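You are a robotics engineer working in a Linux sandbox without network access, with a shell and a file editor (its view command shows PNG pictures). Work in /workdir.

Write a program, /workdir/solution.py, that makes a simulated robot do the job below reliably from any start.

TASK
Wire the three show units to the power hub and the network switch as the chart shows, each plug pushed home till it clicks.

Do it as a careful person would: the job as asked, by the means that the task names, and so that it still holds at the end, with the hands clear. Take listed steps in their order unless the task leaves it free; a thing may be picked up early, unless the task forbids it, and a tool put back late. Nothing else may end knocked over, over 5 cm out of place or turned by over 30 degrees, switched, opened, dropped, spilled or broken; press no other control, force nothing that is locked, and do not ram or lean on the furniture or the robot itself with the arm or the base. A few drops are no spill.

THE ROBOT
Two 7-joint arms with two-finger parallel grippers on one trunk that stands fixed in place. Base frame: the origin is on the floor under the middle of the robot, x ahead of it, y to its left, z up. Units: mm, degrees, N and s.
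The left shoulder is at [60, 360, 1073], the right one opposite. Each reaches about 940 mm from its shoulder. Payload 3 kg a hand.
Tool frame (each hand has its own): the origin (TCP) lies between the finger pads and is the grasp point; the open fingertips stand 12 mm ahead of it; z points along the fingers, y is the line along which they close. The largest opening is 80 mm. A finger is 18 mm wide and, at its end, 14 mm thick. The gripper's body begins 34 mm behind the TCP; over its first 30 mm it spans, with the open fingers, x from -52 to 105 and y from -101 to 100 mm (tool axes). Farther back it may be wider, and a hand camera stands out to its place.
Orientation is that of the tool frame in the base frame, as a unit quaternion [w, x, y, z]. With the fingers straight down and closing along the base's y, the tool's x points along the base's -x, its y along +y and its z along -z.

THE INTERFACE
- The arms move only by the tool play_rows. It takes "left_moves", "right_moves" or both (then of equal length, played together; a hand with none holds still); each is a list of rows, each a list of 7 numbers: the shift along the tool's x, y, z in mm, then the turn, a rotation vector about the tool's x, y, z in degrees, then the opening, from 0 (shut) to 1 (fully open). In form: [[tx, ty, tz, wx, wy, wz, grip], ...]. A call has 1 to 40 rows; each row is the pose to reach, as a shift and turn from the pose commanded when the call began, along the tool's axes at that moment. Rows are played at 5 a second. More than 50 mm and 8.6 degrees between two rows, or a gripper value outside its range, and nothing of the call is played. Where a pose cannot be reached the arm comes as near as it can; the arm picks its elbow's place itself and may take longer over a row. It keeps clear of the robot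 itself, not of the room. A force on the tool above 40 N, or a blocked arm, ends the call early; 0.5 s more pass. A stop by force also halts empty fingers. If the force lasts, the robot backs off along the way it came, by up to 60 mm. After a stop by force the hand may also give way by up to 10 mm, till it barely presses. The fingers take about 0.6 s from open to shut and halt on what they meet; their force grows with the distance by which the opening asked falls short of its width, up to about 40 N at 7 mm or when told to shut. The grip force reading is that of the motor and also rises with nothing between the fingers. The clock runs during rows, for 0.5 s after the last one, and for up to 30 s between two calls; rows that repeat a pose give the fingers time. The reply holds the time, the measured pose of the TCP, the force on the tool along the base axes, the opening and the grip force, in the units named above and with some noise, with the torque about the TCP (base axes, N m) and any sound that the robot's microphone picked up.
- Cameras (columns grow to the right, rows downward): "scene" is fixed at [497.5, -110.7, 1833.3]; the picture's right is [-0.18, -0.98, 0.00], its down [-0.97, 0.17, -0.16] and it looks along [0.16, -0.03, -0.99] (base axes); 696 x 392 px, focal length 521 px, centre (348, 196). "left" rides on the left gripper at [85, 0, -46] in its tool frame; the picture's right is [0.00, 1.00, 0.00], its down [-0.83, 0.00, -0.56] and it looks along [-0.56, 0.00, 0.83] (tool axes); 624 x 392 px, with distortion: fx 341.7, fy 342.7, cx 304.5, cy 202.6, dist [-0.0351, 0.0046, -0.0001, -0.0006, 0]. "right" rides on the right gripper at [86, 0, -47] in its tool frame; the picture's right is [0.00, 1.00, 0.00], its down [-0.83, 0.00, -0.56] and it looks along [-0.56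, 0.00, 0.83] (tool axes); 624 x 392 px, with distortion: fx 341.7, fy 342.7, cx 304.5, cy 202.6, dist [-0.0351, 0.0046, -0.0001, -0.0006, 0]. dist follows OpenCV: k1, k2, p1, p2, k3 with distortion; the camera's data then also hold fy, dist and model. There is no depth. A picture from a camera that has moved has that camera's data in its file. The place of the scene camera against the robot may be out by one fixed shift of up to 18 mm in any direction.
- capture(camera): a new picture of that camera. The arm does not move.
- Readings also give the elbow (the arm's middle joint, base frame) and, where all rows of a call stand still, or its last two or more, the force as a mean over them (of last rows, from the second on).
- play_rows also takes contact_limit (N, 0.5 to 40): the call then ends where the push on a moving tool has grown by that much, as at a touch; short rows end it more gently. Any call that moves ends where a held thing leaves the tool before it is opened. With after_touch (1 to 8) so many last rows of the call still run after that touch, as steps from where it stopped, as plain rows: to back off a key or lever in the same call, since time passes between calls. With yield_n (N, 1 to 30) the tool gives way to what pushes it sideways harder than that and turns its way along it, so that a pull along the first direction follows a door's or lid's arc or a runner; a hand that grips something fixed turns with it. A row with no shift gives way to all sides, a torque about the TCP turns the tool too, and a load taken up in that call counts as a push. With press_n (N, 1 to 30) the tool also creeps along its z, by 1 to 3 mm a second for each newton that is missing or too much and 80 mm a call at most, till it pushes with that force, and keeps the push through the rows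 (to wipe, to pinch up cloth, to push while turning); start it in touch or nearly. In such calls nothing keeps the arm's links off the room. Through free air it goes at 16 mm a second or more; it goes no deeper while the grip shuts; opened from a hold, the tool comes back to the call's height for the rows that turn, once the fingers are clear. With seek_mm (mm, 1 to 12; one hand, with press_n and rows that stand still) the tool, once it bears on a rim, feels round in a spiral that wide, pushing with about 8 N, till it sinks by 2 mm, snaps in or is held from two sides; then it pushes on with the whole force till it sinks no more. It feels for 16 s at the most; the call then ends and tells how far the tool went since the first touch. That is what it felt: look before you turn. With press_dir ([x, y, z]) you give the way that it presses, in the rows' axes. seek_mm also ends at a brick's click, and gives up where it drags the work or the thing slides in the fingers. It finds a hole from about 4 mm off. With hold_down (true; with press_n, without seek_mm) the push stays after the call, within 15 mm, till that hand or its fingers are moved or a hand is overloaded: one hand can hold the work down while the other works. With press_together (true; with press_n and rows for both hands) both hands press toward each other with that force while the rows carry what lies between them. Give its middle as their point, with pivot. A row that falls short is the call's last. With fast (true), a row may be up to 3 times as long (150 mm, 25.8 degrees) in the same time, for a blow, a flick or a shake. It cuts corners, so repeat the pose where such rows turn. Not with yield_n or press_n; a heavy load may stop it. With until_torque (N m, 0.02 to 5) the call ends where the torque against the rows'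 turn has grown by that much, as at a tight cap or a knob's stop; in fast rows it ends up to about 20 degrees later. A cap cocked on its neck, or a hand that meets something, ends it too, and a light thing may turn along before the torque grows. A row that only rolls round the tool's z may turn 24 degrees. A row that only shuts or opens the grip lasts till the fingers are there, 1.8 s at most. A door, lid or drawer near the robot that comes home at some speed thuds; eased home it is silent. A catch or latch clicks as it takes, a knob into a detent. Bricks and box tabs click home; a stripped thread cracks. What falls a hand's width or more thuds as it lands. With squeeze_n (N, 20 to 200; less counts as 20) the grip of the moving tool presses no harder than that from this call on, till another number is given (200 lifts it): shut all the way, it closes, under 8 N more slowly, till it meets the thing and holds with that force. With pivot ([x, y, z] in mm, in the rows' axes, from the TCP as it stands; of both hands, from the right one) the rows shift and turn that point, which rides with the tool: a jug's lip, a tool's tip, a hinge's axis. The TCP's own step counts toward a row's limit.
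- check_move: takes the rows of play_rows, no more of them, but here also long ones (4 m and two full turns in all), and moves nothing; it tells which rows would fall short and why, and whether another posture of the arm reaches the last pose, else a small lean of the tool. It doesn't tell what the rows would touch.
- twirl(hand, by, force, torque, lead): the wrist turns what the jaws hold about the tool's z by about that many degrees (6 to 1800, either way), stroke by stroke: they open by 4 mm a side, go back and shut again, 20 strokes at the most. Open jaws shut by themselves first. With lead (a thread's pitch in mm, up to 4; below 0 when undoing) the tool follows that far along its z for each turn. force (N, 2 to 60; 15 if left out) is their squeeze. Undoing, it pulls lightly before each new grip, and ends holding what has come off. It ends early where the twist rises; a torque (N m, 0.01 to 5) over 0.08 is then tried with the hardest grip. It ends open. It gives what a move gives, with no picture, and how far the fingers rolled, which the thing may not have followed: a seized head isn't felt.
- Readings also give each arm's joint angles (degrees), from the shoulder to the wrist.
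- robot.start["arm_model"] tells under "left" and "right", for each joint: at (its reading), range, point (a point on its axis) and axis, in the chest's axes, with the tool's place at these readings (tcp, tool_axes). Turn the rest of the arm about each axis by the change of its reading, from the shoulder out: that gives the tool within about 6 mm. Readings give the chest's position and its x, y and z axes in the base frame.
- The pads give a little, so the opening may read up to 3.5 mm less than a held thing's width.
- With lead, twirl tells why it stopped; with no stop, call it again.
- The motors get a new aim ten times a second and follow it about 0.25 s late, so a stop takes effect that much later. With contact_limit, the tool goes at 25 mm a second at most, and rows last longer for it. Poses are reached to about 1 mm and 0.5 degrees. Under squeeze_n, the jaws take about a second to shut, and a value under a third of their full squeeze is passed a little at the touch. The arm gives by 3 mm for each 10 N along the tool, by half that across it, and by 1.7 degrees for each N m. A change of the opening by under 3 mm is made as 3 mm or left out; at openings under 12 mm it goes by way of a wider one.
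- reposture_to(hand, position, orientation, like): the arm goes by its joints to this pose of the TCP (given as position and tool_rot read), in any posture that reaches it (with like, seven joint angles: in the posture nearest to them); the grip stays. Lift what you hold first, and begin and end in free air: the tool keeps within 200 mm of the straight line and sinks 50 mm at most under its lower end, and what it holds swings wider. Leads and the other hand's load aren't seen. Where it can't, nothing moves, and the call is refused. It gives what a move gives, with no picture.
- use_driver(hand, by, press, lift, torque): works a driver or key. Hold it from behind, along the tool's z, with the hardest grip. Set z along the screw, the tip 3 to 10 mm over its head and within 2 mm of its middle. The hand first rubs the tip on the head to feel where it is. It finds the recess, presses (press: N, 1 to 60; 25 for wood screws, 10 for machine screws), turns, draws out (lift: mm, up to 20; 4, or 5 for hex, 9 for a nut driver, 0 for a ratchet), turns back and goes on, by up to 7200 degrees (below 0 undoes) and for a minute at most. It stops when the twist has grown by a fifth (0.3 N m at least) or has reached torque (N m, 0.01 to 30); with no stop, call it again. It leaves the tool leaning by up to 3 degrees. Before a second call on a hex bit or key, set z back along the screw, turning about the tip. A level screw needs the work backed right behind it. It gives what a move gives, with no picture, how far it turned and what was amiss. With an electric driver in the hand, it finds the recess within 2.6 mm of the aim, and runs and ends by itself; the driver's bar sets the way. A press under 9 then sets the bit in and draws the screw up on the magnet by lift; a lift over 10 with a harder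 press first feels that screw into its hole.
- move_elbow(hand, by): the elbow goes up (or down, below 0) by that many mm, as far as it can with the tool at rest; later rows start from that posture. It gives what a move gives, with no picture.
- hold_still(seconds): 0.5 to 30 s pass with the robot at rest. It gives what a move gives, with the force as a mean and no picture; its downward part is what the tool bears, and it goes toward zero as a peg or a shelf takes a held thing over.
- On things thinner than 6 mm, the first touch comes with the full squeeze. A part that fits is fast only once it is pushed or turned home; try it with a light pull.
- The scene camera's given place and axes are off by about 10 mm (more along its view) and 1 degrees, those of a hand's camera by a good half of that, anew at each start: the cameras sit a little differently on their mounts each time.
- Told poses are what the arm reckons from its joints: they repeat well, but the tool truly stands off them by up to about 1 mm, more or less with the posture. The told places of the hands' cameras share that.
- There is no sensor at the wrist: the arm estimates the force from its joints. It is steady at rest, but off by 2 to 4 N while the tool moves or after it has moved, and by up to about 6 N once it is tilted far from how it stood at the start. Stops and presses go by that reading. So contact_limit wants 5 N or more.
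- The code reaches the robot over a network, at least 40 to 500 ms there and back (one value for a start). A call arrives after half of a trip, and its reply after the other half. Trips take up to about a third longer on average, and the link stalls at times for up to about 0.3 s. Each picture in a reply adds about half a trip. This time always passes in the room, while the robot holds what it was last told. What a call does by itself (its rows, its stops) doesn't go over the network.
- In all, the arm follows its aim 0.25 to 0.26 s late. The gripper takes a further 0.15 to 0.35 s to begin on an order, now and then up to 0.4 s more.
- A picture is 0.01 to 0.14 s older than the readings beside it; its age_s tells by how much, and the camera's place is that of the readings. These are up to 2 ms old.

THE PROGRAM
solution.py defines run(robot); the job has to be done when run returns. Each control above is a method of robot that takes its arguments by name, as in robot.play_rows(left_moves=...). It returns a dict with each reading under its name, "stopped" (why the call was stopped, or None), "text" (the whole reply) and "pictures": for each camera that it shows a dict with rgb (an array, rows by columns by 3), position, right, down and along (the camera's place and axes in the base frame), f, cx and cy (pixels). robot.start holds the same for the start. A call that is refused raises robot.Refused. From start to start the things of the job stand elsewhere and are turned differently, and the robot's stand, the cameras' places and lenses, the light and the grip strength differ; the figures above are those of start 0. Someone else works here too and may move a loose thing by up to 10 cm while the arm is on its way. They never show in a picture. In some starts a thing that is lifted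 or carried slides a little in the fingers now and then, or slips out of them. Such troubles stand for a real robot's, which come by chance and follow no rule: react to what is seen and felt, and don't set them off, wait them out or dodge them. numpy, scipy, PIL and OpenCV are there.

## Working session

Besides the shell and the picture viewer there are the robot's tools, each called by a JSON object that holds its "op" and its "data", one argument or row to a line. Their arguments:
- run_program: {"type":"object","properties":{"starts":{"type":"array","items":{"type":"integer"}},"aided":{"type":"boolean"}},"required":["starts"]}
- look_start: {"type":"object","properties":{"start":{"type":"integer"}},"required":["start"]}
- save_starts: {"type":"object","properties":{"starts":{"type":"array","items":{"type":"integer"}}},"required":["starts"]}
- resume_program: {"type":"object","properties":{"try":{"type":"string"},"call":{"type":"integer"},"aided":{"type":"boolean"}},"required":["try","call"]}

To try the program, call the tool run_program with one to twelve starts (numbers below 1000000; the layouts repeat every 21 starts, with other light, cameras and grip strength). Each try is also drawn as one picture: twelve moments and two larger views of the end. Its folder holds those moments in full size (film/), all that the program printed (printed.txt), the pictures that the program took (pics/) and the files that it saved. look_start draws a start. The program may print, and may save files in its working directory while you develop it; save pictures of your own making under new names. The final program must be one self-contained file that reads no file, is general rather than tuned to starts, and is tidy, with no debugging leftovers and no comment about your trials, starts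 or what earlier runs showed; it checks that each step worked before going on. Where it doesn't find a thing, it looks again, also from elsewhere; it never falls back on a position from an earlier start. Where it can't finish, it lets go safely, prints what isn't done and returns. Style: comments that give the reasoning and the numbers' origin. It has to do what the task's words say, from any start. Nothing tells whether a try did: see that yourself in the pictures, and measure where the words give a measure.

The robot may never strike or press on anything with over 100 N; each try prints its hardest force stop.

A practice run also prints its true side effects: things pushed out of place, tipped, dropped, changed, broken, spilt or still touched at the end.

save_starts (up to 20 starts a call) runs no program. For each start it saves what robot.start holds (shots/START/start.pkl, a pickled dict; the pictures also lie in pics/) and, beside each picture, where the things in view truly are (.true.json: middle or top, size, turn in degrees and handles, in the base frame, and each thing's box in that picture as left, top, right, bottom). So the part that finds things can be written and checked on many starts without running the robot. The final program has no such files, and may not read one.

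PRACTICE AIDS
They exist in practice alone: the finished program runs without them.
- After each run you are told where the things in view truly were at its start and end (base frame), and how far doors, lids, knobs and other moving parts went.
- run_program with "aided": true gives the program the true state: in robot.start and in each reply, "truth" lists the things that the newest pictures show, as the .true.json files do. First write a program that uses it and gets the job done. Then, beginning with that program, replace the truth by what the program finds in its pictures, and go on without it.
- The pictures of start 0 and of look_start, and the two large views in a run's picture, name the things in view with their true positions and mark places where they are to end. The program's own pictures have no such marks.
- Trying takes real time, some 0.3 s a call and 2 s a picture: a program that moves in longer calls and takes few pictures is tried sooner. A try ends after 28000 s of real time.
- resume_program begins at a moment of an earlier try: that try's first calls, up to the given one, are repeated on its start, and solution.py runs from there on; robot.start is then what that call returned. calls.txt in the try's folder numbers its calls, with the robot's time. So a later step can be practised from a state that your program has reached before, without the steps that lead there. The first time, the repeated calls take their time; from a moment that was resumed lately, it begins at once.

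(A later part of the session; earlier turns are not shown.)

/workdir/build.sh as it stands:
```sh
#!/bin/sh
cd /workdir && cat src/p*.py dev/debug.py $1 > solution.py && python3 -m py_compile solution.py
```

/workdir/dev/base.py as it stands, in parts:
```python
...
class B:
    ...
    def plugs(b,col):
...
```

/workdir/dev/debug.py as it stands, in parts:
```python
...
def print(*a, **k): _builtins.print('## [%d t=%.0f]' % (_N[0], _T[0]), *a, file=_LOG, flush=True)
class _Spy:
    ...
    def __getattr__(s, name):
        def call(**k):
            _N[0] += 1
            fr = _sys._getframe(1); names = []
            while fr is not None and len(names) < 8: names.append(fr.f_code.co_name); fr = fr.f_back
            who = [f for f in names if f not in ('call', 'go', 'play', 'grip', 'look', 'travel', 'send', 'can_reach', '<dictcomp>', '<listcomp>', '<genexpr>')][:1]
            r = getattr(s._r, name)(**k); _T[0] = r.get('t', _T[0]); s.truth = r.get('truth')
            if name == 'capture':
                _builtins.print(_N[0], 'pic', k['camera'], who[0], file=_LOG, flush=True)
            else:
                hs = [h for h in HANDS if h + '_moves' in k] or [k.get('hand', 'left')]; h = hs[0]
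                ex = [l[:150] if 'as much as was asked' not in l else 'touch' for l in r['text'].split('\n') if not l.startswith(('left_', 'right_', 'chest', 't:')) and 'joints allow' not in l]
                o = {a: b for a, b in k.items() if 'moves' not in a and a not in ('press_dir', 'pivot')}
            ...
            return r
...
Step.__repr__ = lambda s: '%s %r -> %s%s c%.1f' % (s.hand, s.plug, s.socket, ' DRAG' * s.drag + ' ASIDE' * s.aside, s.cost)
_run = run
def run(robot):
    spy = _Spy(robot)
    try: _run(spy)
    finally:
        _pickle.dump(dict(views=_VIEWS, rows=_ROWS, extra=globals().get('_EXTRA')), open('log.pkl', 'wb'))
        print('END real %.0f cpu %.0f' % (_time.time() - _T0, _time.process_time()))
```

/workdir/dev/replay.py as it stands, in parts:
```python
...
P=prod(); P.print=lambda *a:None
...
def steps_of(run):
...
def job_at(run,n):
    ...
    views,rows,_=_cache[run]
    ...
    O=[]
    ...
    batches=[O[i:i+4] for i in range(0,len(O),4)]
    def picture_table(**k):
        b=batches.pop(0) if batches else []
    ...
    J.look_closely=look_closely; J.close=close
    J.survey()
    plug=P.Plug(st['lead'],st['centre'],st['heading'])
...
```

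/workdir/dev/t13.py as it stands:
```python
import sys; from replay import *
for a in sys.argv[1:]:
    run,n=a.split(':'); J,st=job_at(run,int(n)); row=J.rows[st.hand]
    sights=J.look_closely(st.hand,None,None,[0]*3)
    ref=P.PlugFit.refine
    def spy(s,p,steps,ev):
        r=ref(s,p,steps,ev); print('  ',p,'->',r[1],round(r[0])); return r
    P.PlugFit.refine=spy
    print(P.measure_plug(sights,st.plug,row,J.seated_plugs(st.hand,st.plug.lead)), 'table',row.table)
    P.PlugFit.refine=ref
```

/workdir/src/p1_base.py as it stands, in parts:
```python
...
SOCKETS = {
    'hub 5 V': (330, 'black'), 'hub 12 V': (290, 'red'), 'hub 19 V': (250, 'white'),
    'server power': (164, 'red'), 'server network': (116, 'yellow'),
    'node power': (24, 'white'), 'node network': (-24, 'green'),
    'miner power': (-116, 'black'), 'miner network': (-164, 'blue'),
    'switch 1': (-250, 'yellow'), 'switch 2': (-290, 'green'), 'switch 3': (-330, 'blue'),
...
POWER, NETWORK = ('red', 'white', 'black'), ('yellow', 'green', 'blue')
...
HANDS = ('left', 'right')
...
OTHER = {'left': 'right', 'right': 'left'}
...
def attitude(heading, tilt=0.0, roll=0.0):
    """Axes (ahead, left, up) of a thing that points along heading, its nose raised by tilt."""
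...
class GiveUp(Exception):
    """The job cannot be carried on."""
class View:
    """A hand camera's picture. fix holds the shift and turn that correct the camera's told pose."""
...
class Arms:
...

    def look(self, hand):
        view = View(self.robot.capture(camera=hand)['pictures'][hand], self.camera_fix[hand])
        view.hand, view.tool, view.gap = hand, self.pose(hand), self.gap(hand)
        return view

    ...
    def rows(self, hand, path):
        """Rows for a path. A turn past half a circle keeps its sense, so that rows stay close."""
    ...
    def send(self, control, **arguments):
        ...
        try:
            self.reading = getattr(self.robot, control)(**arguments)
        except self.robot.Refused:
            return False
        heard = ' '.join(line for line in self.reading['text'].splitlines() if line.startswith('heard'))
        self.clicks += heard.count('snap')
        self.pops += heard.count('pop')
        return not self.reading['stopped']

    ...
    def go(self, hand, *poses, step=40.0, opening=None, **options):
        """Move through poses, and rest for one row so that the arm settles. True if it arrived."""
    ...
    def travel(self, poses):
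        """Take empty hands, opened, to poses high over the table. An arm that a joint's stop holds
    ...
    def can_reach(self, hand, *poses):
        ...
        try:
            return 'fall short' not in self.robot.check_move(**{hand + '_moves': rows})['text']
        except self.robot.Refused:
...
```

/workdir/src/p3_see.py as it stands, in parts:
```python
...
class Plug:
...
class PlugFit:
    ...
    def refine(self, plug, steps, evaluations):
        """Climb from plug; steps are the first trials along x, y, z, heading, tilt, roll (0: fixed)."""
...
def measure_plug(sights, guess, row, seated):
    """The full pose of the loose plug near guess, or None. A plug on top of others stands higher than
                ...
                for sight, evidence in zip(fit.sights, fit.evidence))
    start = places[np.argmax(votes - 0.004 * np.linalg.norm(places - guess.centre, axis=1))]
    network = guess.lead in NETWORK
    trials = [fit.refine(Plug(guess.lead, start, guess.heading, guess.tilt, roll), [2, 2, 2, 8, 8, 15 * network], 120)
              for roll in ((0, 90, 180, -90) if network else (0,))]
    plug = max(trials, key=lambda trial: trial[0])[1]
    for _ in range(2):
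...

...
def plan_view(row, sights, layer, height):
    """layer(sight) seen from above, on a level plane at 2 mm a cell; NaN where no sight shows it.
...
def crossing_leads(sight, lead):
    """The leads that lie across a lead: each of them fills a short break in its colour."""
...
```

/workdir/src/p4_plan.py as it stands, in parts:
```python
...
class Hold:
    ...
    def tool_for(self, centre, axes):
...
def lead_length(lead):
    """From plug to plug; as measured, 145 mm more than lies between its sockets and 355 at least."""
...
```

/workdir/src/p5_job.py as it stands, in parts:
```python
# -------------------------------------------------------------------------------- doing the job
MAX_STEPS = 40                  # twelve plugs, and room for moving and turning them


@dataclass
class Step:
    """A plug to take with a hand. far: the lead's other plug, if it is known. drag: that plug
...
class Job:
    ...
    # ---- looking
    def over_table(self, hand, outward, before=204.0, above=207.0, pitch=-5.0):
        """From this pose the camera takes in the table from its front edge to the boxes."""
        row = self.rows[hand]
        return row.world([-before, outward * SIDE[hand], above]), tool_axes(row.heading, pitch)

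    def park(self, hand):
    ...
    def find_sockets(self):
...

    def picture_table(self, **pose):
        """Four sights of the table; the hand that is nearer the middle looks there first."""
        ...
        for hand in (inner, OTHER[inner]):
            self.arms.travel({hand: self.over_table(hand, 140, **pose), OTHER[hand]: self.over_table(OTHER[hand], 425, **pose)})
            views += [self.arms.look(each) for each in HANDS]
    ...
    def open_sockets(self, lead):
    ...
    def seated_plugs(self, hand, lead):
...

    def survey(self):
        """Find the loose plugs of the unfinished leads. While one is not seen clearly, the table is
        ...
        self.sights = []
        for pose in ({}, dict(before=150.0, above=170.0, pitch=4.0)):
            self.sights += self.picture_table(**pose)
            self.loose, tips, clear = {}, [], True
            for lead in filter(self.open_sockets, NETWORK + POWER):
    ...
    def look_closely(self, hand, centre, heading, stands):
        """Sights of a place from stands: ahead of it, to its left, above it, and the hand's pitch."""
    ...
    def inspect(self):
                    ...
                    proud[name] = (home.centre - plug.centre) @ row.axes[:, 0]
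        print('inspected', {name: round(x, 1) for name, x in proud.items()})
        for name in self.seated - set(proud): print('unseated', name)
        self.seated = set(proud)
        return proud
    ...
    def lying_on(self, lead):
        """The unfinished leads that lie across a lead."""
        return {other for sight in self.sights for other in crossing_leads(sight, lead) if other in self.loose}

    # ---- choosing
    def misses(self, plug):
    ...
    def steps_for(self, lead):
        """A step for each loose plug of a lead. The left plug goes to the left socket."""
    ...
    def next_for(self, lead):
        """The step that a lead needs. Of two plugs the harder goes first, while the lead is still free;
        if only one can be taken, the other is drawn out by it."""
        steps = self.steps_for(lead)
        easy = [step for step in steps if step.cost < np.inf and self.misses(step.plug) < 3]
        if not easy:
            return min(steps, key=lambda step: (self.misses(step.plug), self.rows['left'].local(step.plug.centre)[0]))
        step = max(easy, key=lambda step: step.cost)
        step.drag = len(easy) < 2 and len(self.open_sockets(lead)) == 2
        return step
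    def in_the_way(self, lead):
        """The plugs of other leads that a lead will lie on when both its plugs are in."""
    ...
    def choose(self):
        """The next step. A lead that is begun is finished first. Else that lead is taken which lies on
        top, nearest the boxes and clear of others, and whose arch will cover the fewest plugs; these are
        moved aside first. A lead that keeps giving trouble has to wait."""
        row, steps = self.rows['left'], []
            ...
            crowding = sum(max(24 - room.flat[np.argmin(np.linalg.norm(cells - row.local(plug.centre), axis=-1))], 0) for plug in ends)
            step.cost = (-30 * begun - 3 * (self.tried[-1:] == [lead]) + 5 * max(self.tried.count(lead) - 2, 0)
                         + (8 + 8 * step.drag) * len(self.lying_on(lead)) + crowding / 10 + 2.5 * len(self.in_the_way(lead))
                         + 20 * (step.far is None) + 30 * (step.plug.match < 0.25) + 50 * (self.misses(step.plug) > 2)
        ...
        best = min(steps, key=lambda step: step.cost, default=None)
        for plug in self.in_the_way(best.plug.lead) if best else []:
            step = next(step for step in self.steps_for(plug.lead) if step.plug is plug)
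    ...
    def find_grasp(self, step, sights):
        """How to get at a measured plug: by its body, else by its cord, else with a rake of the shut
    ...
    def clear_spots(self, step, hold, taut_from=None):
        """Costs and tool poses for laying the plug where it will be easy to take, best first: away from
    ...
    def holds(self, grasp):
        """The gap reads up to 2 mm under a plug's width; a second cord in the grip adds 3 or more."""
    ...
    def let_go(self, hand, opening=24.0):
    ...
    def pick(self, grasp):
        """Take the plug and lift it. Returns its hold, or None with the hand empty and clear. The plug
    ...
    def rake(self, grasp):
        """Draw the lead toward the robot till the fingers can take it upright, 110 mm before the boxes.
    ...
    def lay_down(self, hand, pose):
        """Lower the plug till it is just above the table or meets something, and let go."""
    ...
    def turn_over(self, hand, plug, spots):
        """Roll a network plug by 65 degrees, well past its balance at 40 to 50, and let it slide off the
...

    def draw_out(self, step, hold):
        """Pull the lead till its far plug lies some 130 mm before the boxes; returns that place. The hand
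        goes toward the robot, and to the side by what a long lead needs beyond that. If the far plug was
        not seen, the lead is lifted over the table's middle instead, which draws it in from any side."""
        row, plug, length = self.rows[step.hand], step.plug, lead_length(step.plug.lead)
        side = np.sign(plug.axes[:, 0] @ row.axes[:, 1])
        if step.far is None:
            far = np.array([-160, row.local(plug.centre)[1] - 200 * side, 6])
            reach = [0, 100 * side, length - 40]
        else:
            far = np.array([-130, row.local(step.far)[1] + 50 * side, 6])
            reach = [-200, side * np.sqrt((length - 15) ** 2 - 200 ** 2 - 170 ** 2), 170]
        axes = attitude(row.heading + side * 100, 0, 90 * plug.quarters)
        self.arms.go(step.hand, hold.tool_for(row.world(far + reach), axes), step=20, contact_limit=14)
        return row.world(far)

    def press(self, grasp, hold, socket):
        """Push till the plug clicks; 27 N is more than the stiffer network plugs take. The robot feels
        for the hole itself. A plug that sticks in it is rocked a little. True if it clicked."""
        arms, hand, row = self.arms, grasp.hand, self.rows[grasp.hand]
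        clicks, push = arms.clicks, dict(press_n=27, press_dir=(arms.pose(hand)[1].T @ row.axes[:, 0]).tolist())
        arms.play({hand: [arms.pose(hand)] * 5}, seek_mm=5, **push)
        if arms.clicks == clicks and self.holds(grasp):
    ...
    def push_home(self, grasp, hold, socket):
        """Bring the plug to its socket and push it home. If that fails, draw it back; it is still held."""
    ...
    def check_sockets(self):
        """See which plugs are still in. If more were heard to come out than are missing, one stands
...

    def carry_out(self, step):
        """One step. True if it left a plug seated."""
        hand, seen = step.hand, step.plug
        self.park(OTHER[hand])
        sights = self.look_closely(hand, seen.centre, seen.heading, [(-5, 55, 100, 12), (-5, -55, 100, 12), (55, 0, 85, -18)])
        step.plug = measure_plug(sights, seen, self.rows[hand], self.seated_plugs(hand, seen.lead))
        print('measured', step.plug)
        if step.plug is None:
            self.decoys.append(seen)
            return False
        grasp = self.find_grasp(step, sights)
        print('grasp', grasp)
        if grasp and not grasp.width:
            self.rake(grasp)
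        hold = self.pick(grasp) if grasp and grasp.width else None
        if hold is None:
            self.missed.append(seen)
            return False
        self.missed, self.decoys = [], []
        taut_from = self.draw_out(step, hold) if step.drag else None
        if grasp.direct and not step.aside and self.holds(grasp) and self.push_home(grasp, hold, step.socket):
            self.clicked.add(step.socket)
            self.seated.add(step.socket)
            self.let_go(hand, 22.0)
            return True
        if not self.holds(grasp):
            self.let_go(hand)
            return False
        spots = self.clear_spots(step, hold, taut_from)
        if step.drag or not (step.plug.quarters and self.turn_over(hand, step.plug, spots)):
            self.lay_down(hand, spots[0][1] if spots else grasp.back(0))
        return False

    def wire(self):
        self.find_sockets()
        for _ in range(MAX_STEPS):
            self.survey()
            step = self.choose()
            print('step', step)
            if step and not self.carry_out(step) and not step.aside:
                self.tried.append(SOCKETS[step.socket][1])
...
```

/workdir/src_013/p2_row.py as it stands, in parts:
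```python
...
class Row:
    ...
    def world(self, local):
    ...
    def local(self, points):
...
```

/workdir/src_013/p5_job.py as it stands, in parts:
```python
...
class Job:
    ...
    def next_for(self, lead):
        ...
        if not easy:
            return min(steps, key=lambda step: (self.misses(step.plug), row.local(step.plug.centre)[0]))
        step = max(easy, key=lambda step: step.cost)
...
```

View /workdir/v/a.png

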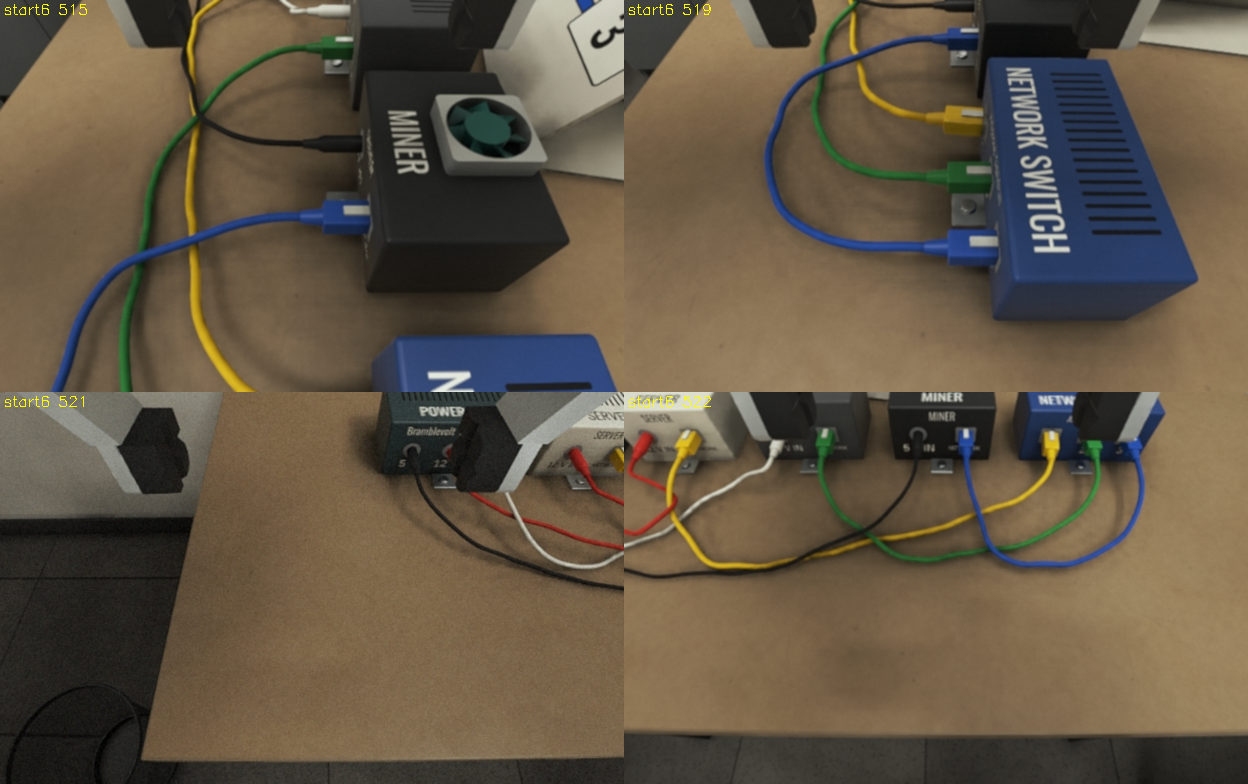

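```bash
cd /workdir; cp -r src src_014; python3 - <<'EOF'
import re
def sub(f,a,b,n=1):
    s=open(f).read(); assert s.count(a)>=1,(f,a[:50]); open(f,'w').write(s.replace(a,b) if n==0 else s.replace(a,b,n))
# ---- listening on every reply
f='src/p1_base.py'
sub(f,"""    def look(self, hand):
        view = View(self.robot.capture(camera=hand)['pictures'][hand], self.camera_fix[hand])
""","""    def call(self, control, **arguments):
        \"\"\"Any control of the robot. Each reply may tell of sounds.\"\"\"
        reply = getattr(self.robot, control)(**arguments)
        heard = ' '.join(line for line in reply['text'].splitlines() if line.startswith('heard'))
        self.clicks += heard.count('snap')
        self.pops += heard.count('pop')
        return reply

    def look(self, hand):
        view = View(self.call('capture', camera=hand)['pictures'][hand], self.camera_fix[hand])
""")
sub(f,"""            self.reading = getattr(self.robot, control)(**arguments)
        except self.robot.Refused:
            return False
        heard = ' '.join(line for line in self.reading['text'].splitlines() if line.startswith('heard'))
        self.clicks += heard.count('snap')
        self.pops += heard.count('pop')
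""","""            self.reading = self.call(control, **arguments)
        except self.robot.Refused:
            return False
""")
sub(f,"self.robot.check_move(**{hand + '_moves': rows})['text']","self.call('check_move', **{hand + '_moves': rows})['text']")
# ---- two starts for the fit
f='src/p3_see.py'
sub(f,"""    guessed, so the start is the best point of a coarse search through space, away from seated plugs.\"\"\"""",
"""    guessed, so the fit also starts from the best point of a coarse search through space.\"\"\"""")
sub(f,"""    start = places[np.argmax(votes - 0.004 * np.linalg.norm(places - guess.centre, axis=1))]
    network = guess.lead in NETWORK
    trials = [fit.refine(Plug(guess.lead, start, guess.heading, guess.tilt, roll), [2, 2, 2, 8, 8, 15 * network], 120)
              for roll in ((0, 90, 180, -90) if network else (0,))]
""","""    best = places[np.argmax(votes - 0.004 * np.linalg.norm(places - guess.centre, axis=1))]
    starts, network = [best] + [guess.centre] * int(np.linalg.norm(best - guess.centre) > 7), guess.lead in NETWORK
    trials = [fit.refine(Plug(guess.lead, start, guess.heading, guess.tilt, roll), [2, 2, 2, 8, 8, 15 * network], 120)
              for start in starts for roll in ((0, 90, 180, -90) if network else (0,))]
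""")
f='src/p5_job.py'
sub(f,"""MAX_STEPS = 40                  # twelve plugs, and room for moving and turning them
""","""MAX_STEPS = 40                  # twelve plugs, and room for moving and turning them
# Where a hand surveys from: before the faces, above the table, and its pitch. From the first the
# camera takes in the table from its front edge to the boxes; the others are for a second look.
LOOKOUTS = [(204, 207, -5), (150, 170, 4), (210, 130, 22), (90, 230, -14)]
""")
sub(f,"""    def over_table(self, hand, outward, before=204.0, above=207.0, pitch=-5.0):
        \"\"\"From this pose the camera takes in the table from its front edge to the boxes.\"\"\"
        row = self.rows[hand]
""","""    def over_table(self, hand, outward, lookout=LOOKOUTS[0]):
        row, (before, above, pitch) = self.rows[hand], lookout
""")
sub(f,"def picture_table(self, **pose):","def picture_table(self, lookout):")
sub(f,"self.arms.travel({hand: self.over_table(hand, 140, **pose), OTHER[hand]: self.over_table(OTHER[hand], 425, **pose)})",
      "self.arms.travel({each: self.over_table(each, 140 if each == hand else 425, lookout) for each in HANDS})")
sub(f,"def survey(self):","def survey(self, lookouts):")
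sub(f,"""        for pose in ({}, dict(before=150.0, above=170.0, pitch=4.0)):
            self.sights += self.picture_table(**pose)
""","""        for lookout in lookouts:
            self.sights += self.picture_table(lookout)
""")
sub(f,"""        print('inspected', {name: round(x, 1) for name, x in proud.items()})
        for name in self.seated - set(proud): print('unseated', name)
""","")
sub(f,"""        \"\"\"The unfinished leads that lie across a lead.\"\"\"
        return {other for sight in self.sights for other in crossing_leads(sight, lead) if other in self.loose}
""","""        \"\"\"The leads that lie across a lead.\"\"\"
        return {other for sight in self.sights for other in crossing_leads(sight, lead)}

    def at_edge(self, lead):
        \"\"\"Whether 20 mm of a lead lie on the rim of the table, whence a nudge would send it to the floor.\"\"\"
        maps, cells = plan_view(self.rows['left'], self.sights, lambda sight: sight.ink[lead] * ~sight.hidden, 3)
        inside = np.minimum(cells - self.table[0], self.table[1] - cells)[..., :2].min(-1)
        return np.sum(np.nan_to_num(maps).max(0)[(inside > 4) & (inside < 24)] > 0.5) > 14
""")
sub(f,"""        if only one can be taken, the other is drawn out by it.\"\"\"
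        steps = self.steps_for(lead)
        easy = [step for step in steps if step.cost < np.inf and self.misses(step.plug) < 3]
        if not easy:
            return min(steps, key=lambda step: (self.misses(step.plug), self.rows['left'].local(step.plug.centre)[0]))
""","""        if only one can be taken, the other is drawn out by it, unless that would lift a finished lead.\"\"\"
        steps = self.steps_for(lead)
        hopeful = [step for step in steps if self.misses(step.plug) < 3]
        easy = [step for step in hopeful if step.cost < np.inf]
        if not easy:
            return min(steps, key=lambda step: (self.misses(step.plug), self.rows['left'].local(step.plug.centre)[0]))
        if len(easy) < len(hopeful) and self.lying_on(lead) - set(self.loose):
            return max(hopeful, key=lambda step: step.cost)
""")
sub(f,"""        \"\"\"The next step. A lead that is begun is finished first. Else that lead is taken which lies on
        top, nearest the boxes and clear of others, and whose arch will cover the fewest plugs; these are
        moved aside first. A lead that keeps giving trouble has to wait.\"\"\"""",
"""        \"\"\"The next step. A lead that may fall off the table goes first, then one that is begun. Else that
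        lead is taken which lies on top, nearest the boxes and clear of others, and whose arch will cover the
        fewest plugs; these are moved aside first. A lead that keeps giving trouble has to wait.\"\"\"""")
sub(f,"""            step.cost = (-30 * begun - 3 * (self.tried[-1:] == [lead]) + 5 * max(self.tried.count(lead) - 2, 0)
                         + (8 + 8 * step.drag) * len(self.lying_on(lead)) + crowding""","""            step.cost = (-70 * self.at_edge(lead) - 30 * begun - 3 * (self.tried[-1:] == [lead]) + 5 * max(self.tried.count(lead) - 2, 0)
                         + (8 + 8 * step.drag) * len(self.lying_on(lead) & set(self.loose)) + crowding""")
sub(f,"for plug in self.in_the_way(best.plug.lead) if best else []:","for plug in self.in_the_way(best.plug.lead) if best and not self.at_edge(best.plug.lead) else []:")
s=open(f).read(); i=s.index("    def draw_out("); j=s.index("    def press(")
s=s[:i]+'''    def draw_out(self, step, hold):
        """Pull the lead till its far plug lies some 120 mm before the boxes; returns that place. The lead is
        first raised along its own line, or it would sweep the others off the table. If the far plug was
        not seen, the lead is lifted whole over the table's middle, which draws it in from any side."""
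        row, plug, length = self.rows[step.hand], step.plug, lead_length(step.plug.lead)
        near = row.local(plug.centre)
        far = row.local(plug.centre - (length - 40) * plug.axes[:, 0] if step.far is None else step.far)
        side = np.sign(near[1] - far[1])

        def taut(before, height, further=0):            # the bend at the hand takes 30 mm of the length
            return [-before, far[1] + side * (np.sqrt((length - 30) ** 2 - height ** 2) + further), height]

        if step.far is None:
            end, rest = [-160, near[1] - 100 * side, length - 40], [-160, near[1] - 200 * side, 6]
        else:
            end, rest = taut(245, length - 70, 25), [-120, far[1] + 70 * side, 6]
        axes = attitude(row.heading + side * 100, 0, 90 * plug.quarters)
        poses = [hold.tool_for(row.world(place), axes) for place in (taut(max(-near[0], 50), 270), end)]
        self.arms.go(step.hand, *poses, step=20, contact_limit=14)
        return row.world(rest)

'''+s[j:]
i=s.index("    def carry_out(")
s=s[:i]+'''    def carry_out(self, step):
        """One step. True if it left a plug seated."""
        hand, seen = step.hand, step.plug
        self.park(OTHER[hand])
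        back = 30 * (len(self.decoys) % 2)              # a second look is from other places, in other shade
        stands = [(-5 - back, 55, 100, 12), (-5 - back, -55, 100, 12), (55 - back, 0, 85, -18)]
        sights = self.look_closely(hand, seen.centre, seen.heading, stands)
        step.plug = measure_plug(sights, seen, self.rows[hand], self.seated_plugs(hand, seen.lead))
        if step.plug is None:
            self.decoys.append(seen)
            return False
        grasp = self.find_grasp(step, sights)
        if grasp and not grasp.width:
            self.rake(grasp)
        hold = self.pick(grasp) if grasp and grasp.width else None
        if hold is None:
            self.missed.append(seen)
            return False
        self.missed, self.decoys = [], []
        taut_from = self.draw_out(step, hold) if step.drag else None
        # While its other plug is not in sight, a lead is kept free to be drawn out again.
        ready = grasp.direct and not step.aside and step.far is not None
        if ready and self.holds(grasp) and self.push_home(grasp, hold, step.socket):
            self.clicked.add(step.socket)
            self.seated.add(step.socket)
            self.let_go(hand, 22.0)
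            return True
        if not self.holds(grasp):
            self.let_go(hand)
            return False
        spots = self.clear_spots(step, hold, taut_from)
        if step.drag or not (step.plug.quarters and self.turn_over(hand, step.plug, spots)):
            self.lay_down(hand, spots[0][1] if spots else grasp.back(0))
        return False

    def wire(self):
        """Step by step till every plug is seen home. Each survey that finds no plug to take is followed by
        one from other lookouts."""
        self.find_sockets()
        fruitless = 0
        for _ in range(MAX_STEPS):
            if fruitless == len(LOOKOUTS):
                raise GiveUp('the remaining plugs are not in sight')
            self.survey((LOOKOUTS * 2)[fruitless:fruitless + 2])
            step = self.choose()
            if step is None:
                fruitless, self.decoys = fruitless + 1, []
            elif self.carry_out(step):
                fruitless = 0
            elif not step.aside:
                self.tried.append(SOCKETS[step.socket][1])
            if step is None or self.arms.pops or len(self.seated) == len(SOCKETS):
                self.check_sockets()
            if len(self.seated) == len(SOCKETS):
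                return
        raise GiveUp('too many steps failed')


def run(robot):
    job = Job(robot)
    try:
        job.wire()
        print('All twelve plugs clicked and were seen home.')
    except GiveUp as reason:
        print(f'Stopped: {reason}. Not plugged in:', ', '.join(name for name in SOCKETS if name not in job.seated))
    for hand in job.rows:               # every step ends with the hands empty
        job.park(hand)
'''
open(f,'w').write(s)
# ---- harness
f='dev/debug.py'
sub(f,"_run = run\n","""def _logged(owner, name, label):
    fn = getattr(owner, name) if owner else globals()[name]
    def wrapped(*a, **k):
        r = fn(*a, **k); print(label, r); return r
    if owner: setattr(owner, name, wrapped)
    else: globals()[name] = wrapped
_logged(Job, 'choose', 'step'); _logged(None, 'measure_plug', 'measured'); _logged(Job, 'find_grasp', 'grasp')
_inspect = Job.inspect; _JOB = []
def _spy_inspect(self):
    before = set(self.seated); proud = _inspect(self); _JOB[:] = [self]
    print('inspected', {k: round(float(x), 1) for k, x in proud.items()})
    for name in before - set(proud): print('unseated', name)
    return proud
Job.inspect = _spy_inspect
_run = run
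""")
sub(f,"    try: _run(spy)\n","    try:\n        _run(spy)\n        if _JOB: _JOB[0].picture_table(LOOKOUTS[0])\n")
sub(f,"'can_reach', '<dictcomp>'","'can_reach', '_spy_look', 'wrapped', '<dictcomp>'")
sub(f,"while fr is not None and len(names) < 8","while fr is not None and len(names) < 10")
f='dev/replay.py'
sub(f,"def picture_table(**k):","def picture_table(k):"); sub(f,"    J.survey()","    J.survey(P.LOOKOUTS[:2])")
EOF
./build.sh; cd dev; python3 t13.py 014_start10:122 014_start10:140 | grep table
cat > t14.py <<'EOF'
import sys; from replay import *
for run in sys.argv[1:]:
    out=[]
    for s in steps_of(run)[::2]:
        J,st=job_at(run,s['n']); row=J.rows['left']
        for lead in J.loose:
            maps,cells=P.plan_view(row,J.sights,lambda sight: sight.ink[lead]*~sight.hidden,3)
            inside=np.minimum(cells-J.table[0],J.table[1]-cells)[...,:2].min(-1)
            m=(np.nan_to_num(maps).max(0)>0.5)&(inside>4)&(inside<24); k=m.sum()
            if k>2: out.append(f"{s['n']}:{lead}:{k}@{np.median(cells[m],0)[:2]}")
    print(run,J.table[:,:2].ravel(),out)
EOF
nproc; for r in 0 2 3 4 6 7 8 9 10 12 17 18; do echo 014_start$r; done | xargs -P 4 -n 1 python3 t14.py
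```

```text
white[685.0 271.9 746.4] h83 t-1.1 r0 m0.50 table 738.959587522635
white[685.2 271.6 746.5] h83 t-1.5 r0 m0.51 table 738.959587522635
2
014_start3 [-271. -547.  150.  547.] []
014_start0 [-273. -545.  150.  547.] []
014_start2 [-273. -547.  150.  547.] ['43:white:5@[-250.  246.]', '43:black:19@[-250.  234.]', '92:white:5@[-250.  246.]', '92:black:19@[-250.  234.]', '140:white:6@[-250.  247.]', '140:black:19@[-250.  234.]', '187:white:5@[-250.  246.]', '187:black:18@[-250.  234.]', '236:white:5@[-250.  246.]', '236:black:18@[-250.  234.]', '284:white:6@[-250.  245.]', '284:black:16@[-250.  235.]', '335:white:5@[-250.  246.]', '335:black:20@[-250.  234.]', '382:black:81@[-258.  208.]']
014_start4 [-271. -545.  150.  547.] []
014_start8 [-271. -545.  150.  547.] ['43:yellow:115@[-248.  250.]', '43:green:113@[-258.    6.]', '43:white:98@[-252. -212.]', '90:yellow:114@[-248.  251.]', '90:green:114@[-258.    6.]', '90:white:98@[-252. -214.]', '138:yellow:119@[-248.  250.]', '138:green:118@[-258.    6.]', '138:white:97@[-252. -214.]', '189:yellow:114@[-248.  249.]', '189:green:115@[-258.    6.]', '189:white:99@[-252. -214.]', '237:yellow:90@[-250.  279.]', '237:green:126@[-256.    1.]', '237:white:126@[-252.   12.]']
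014_start6 [-271. -547.  150.  547.] []
014_start7 [-271. -547.  150.  547.] ['43:white:66@[  23. -530.]']
014_start9 [-273. -547.  150.  547.] ['111:white:46@[-258.   54.]', '171:white:46@[-258.   50.]', '232:white:47@[-258.   50.]']
014_start12 [-271. -547.  150.  547.] []
014_start17 [-273. -547.  150.  547.] ['192:red:23@[-48. 526.]', '192:white:6@[-44. 535.]']
014_start10 [-273. -547.  150.  547.] ['43:black:195@[-256. -168.]', '98:black:195@[-256. -168.]', '140:black:197@[-256. -170.]', '178:black:191@[-256. -174.]', '229:black:191@[-256. -168.]', '276:black:189@[-256. -172.]', '323:black:186@[-256. -175.]', '369:black:14@[-250. -169.]']
014_start18 [-271. -547.  150.  547.] []
```

```bash
cd /workdir/dev; sed -i 's/(inside>4)&(inside<24)/(inside>0)\&(inside<7)/; s/if k>2/if k>0/; s/\[::2\]/[::3]/' t14.py; for r in 2 8 9 10 7 17; do echo 014_start$r; done | xargs -P 2 -n 1 python3 t14.py
```

```text
014_start2 [-273. -547.  150.  547.] []
014_start8 [-271. -545.  150.  547.] ['43:green:28@[-268.   10.]', '43:white:29@[-268.   20.]', '114:green:27@[-268.   10.]', '114:white:28@[-268.   20.]', '189:green:27@[-268.   10.]', '189:white:31@[-268.   18.]']
014_start9 [-273. -547.  150.  547.] ['141:white:11@[-270.   58.]', '232:white:11@[-270.   54.]']
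014_start10 [-273. -547.  150.  547.] []
014_start7 [-271. -547.  150.  547.] []
014_start17 [-273. -547.  150.  547.] []
```

```bash
cd /workdir; python3 - <<'EOF'
def sub(f,a,b):
    s=open(f).read(); assert s.count(a)==1,(f,a[:50]); open(f,'w').write(s.replace(a,b))
f='src/p5_job.py'
sub(f,'''    def at_edge(self, lead):
        """Whether 20 mm of a lead lie on the rim of the table, whence a nudge would send it to the floor."""
''','''    def hangs(self, lead):
        """Whether a lead runs over the table's edge, whence a nudge would send it to the floor."""
        if len(self.loose[lead]) == len(self.open_sockets(lead)):
            return False
''')
sub(f,"[(inside > 4) & (inside < 24)] > 0.5) > 14","[(inside > 0) & (inside < 7)] > 0.5) > 3")
s=open(f).read().replace("self.at_edge(","self.hangs("); open(f,'w').write(s)
sub(f,"""        step = max(easy, key=lambda step: step.cost)
""","""        step = max(easy, key=lambda step: step.cost + max(self.table[0, 0] + 55 - row.local(step.plug.centre)[0], 0) / 5)
""")
sub(f,"""        \"\"\"The step that a lead needs. Of two plugs the harder goes first, while the lead is still free;
        if only one can be taken, the other is drawn out by it, unless that would lift a finished lead.\"\"\"
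        steps = self.steps_for(lead)
""","""        \"\"\"The step that a lead needs. Of two plugs, that goes first which is harder to take or could be
        pushed off the table. If only one can be taken, the other is drawn out by it, unless that would
        lift a finished lead.\"\"\"
        row, steps = self.rows['left'], self.steps_for(lead)
""")
sub(f,"(self.misses(step.plug), self.rows['left'].local(step.plug.centre)[0]))","(self.misses(step.plug), row.local(step.plug.centre)[0]))")
EOF
./build.sh
```

```text
(no output)
```

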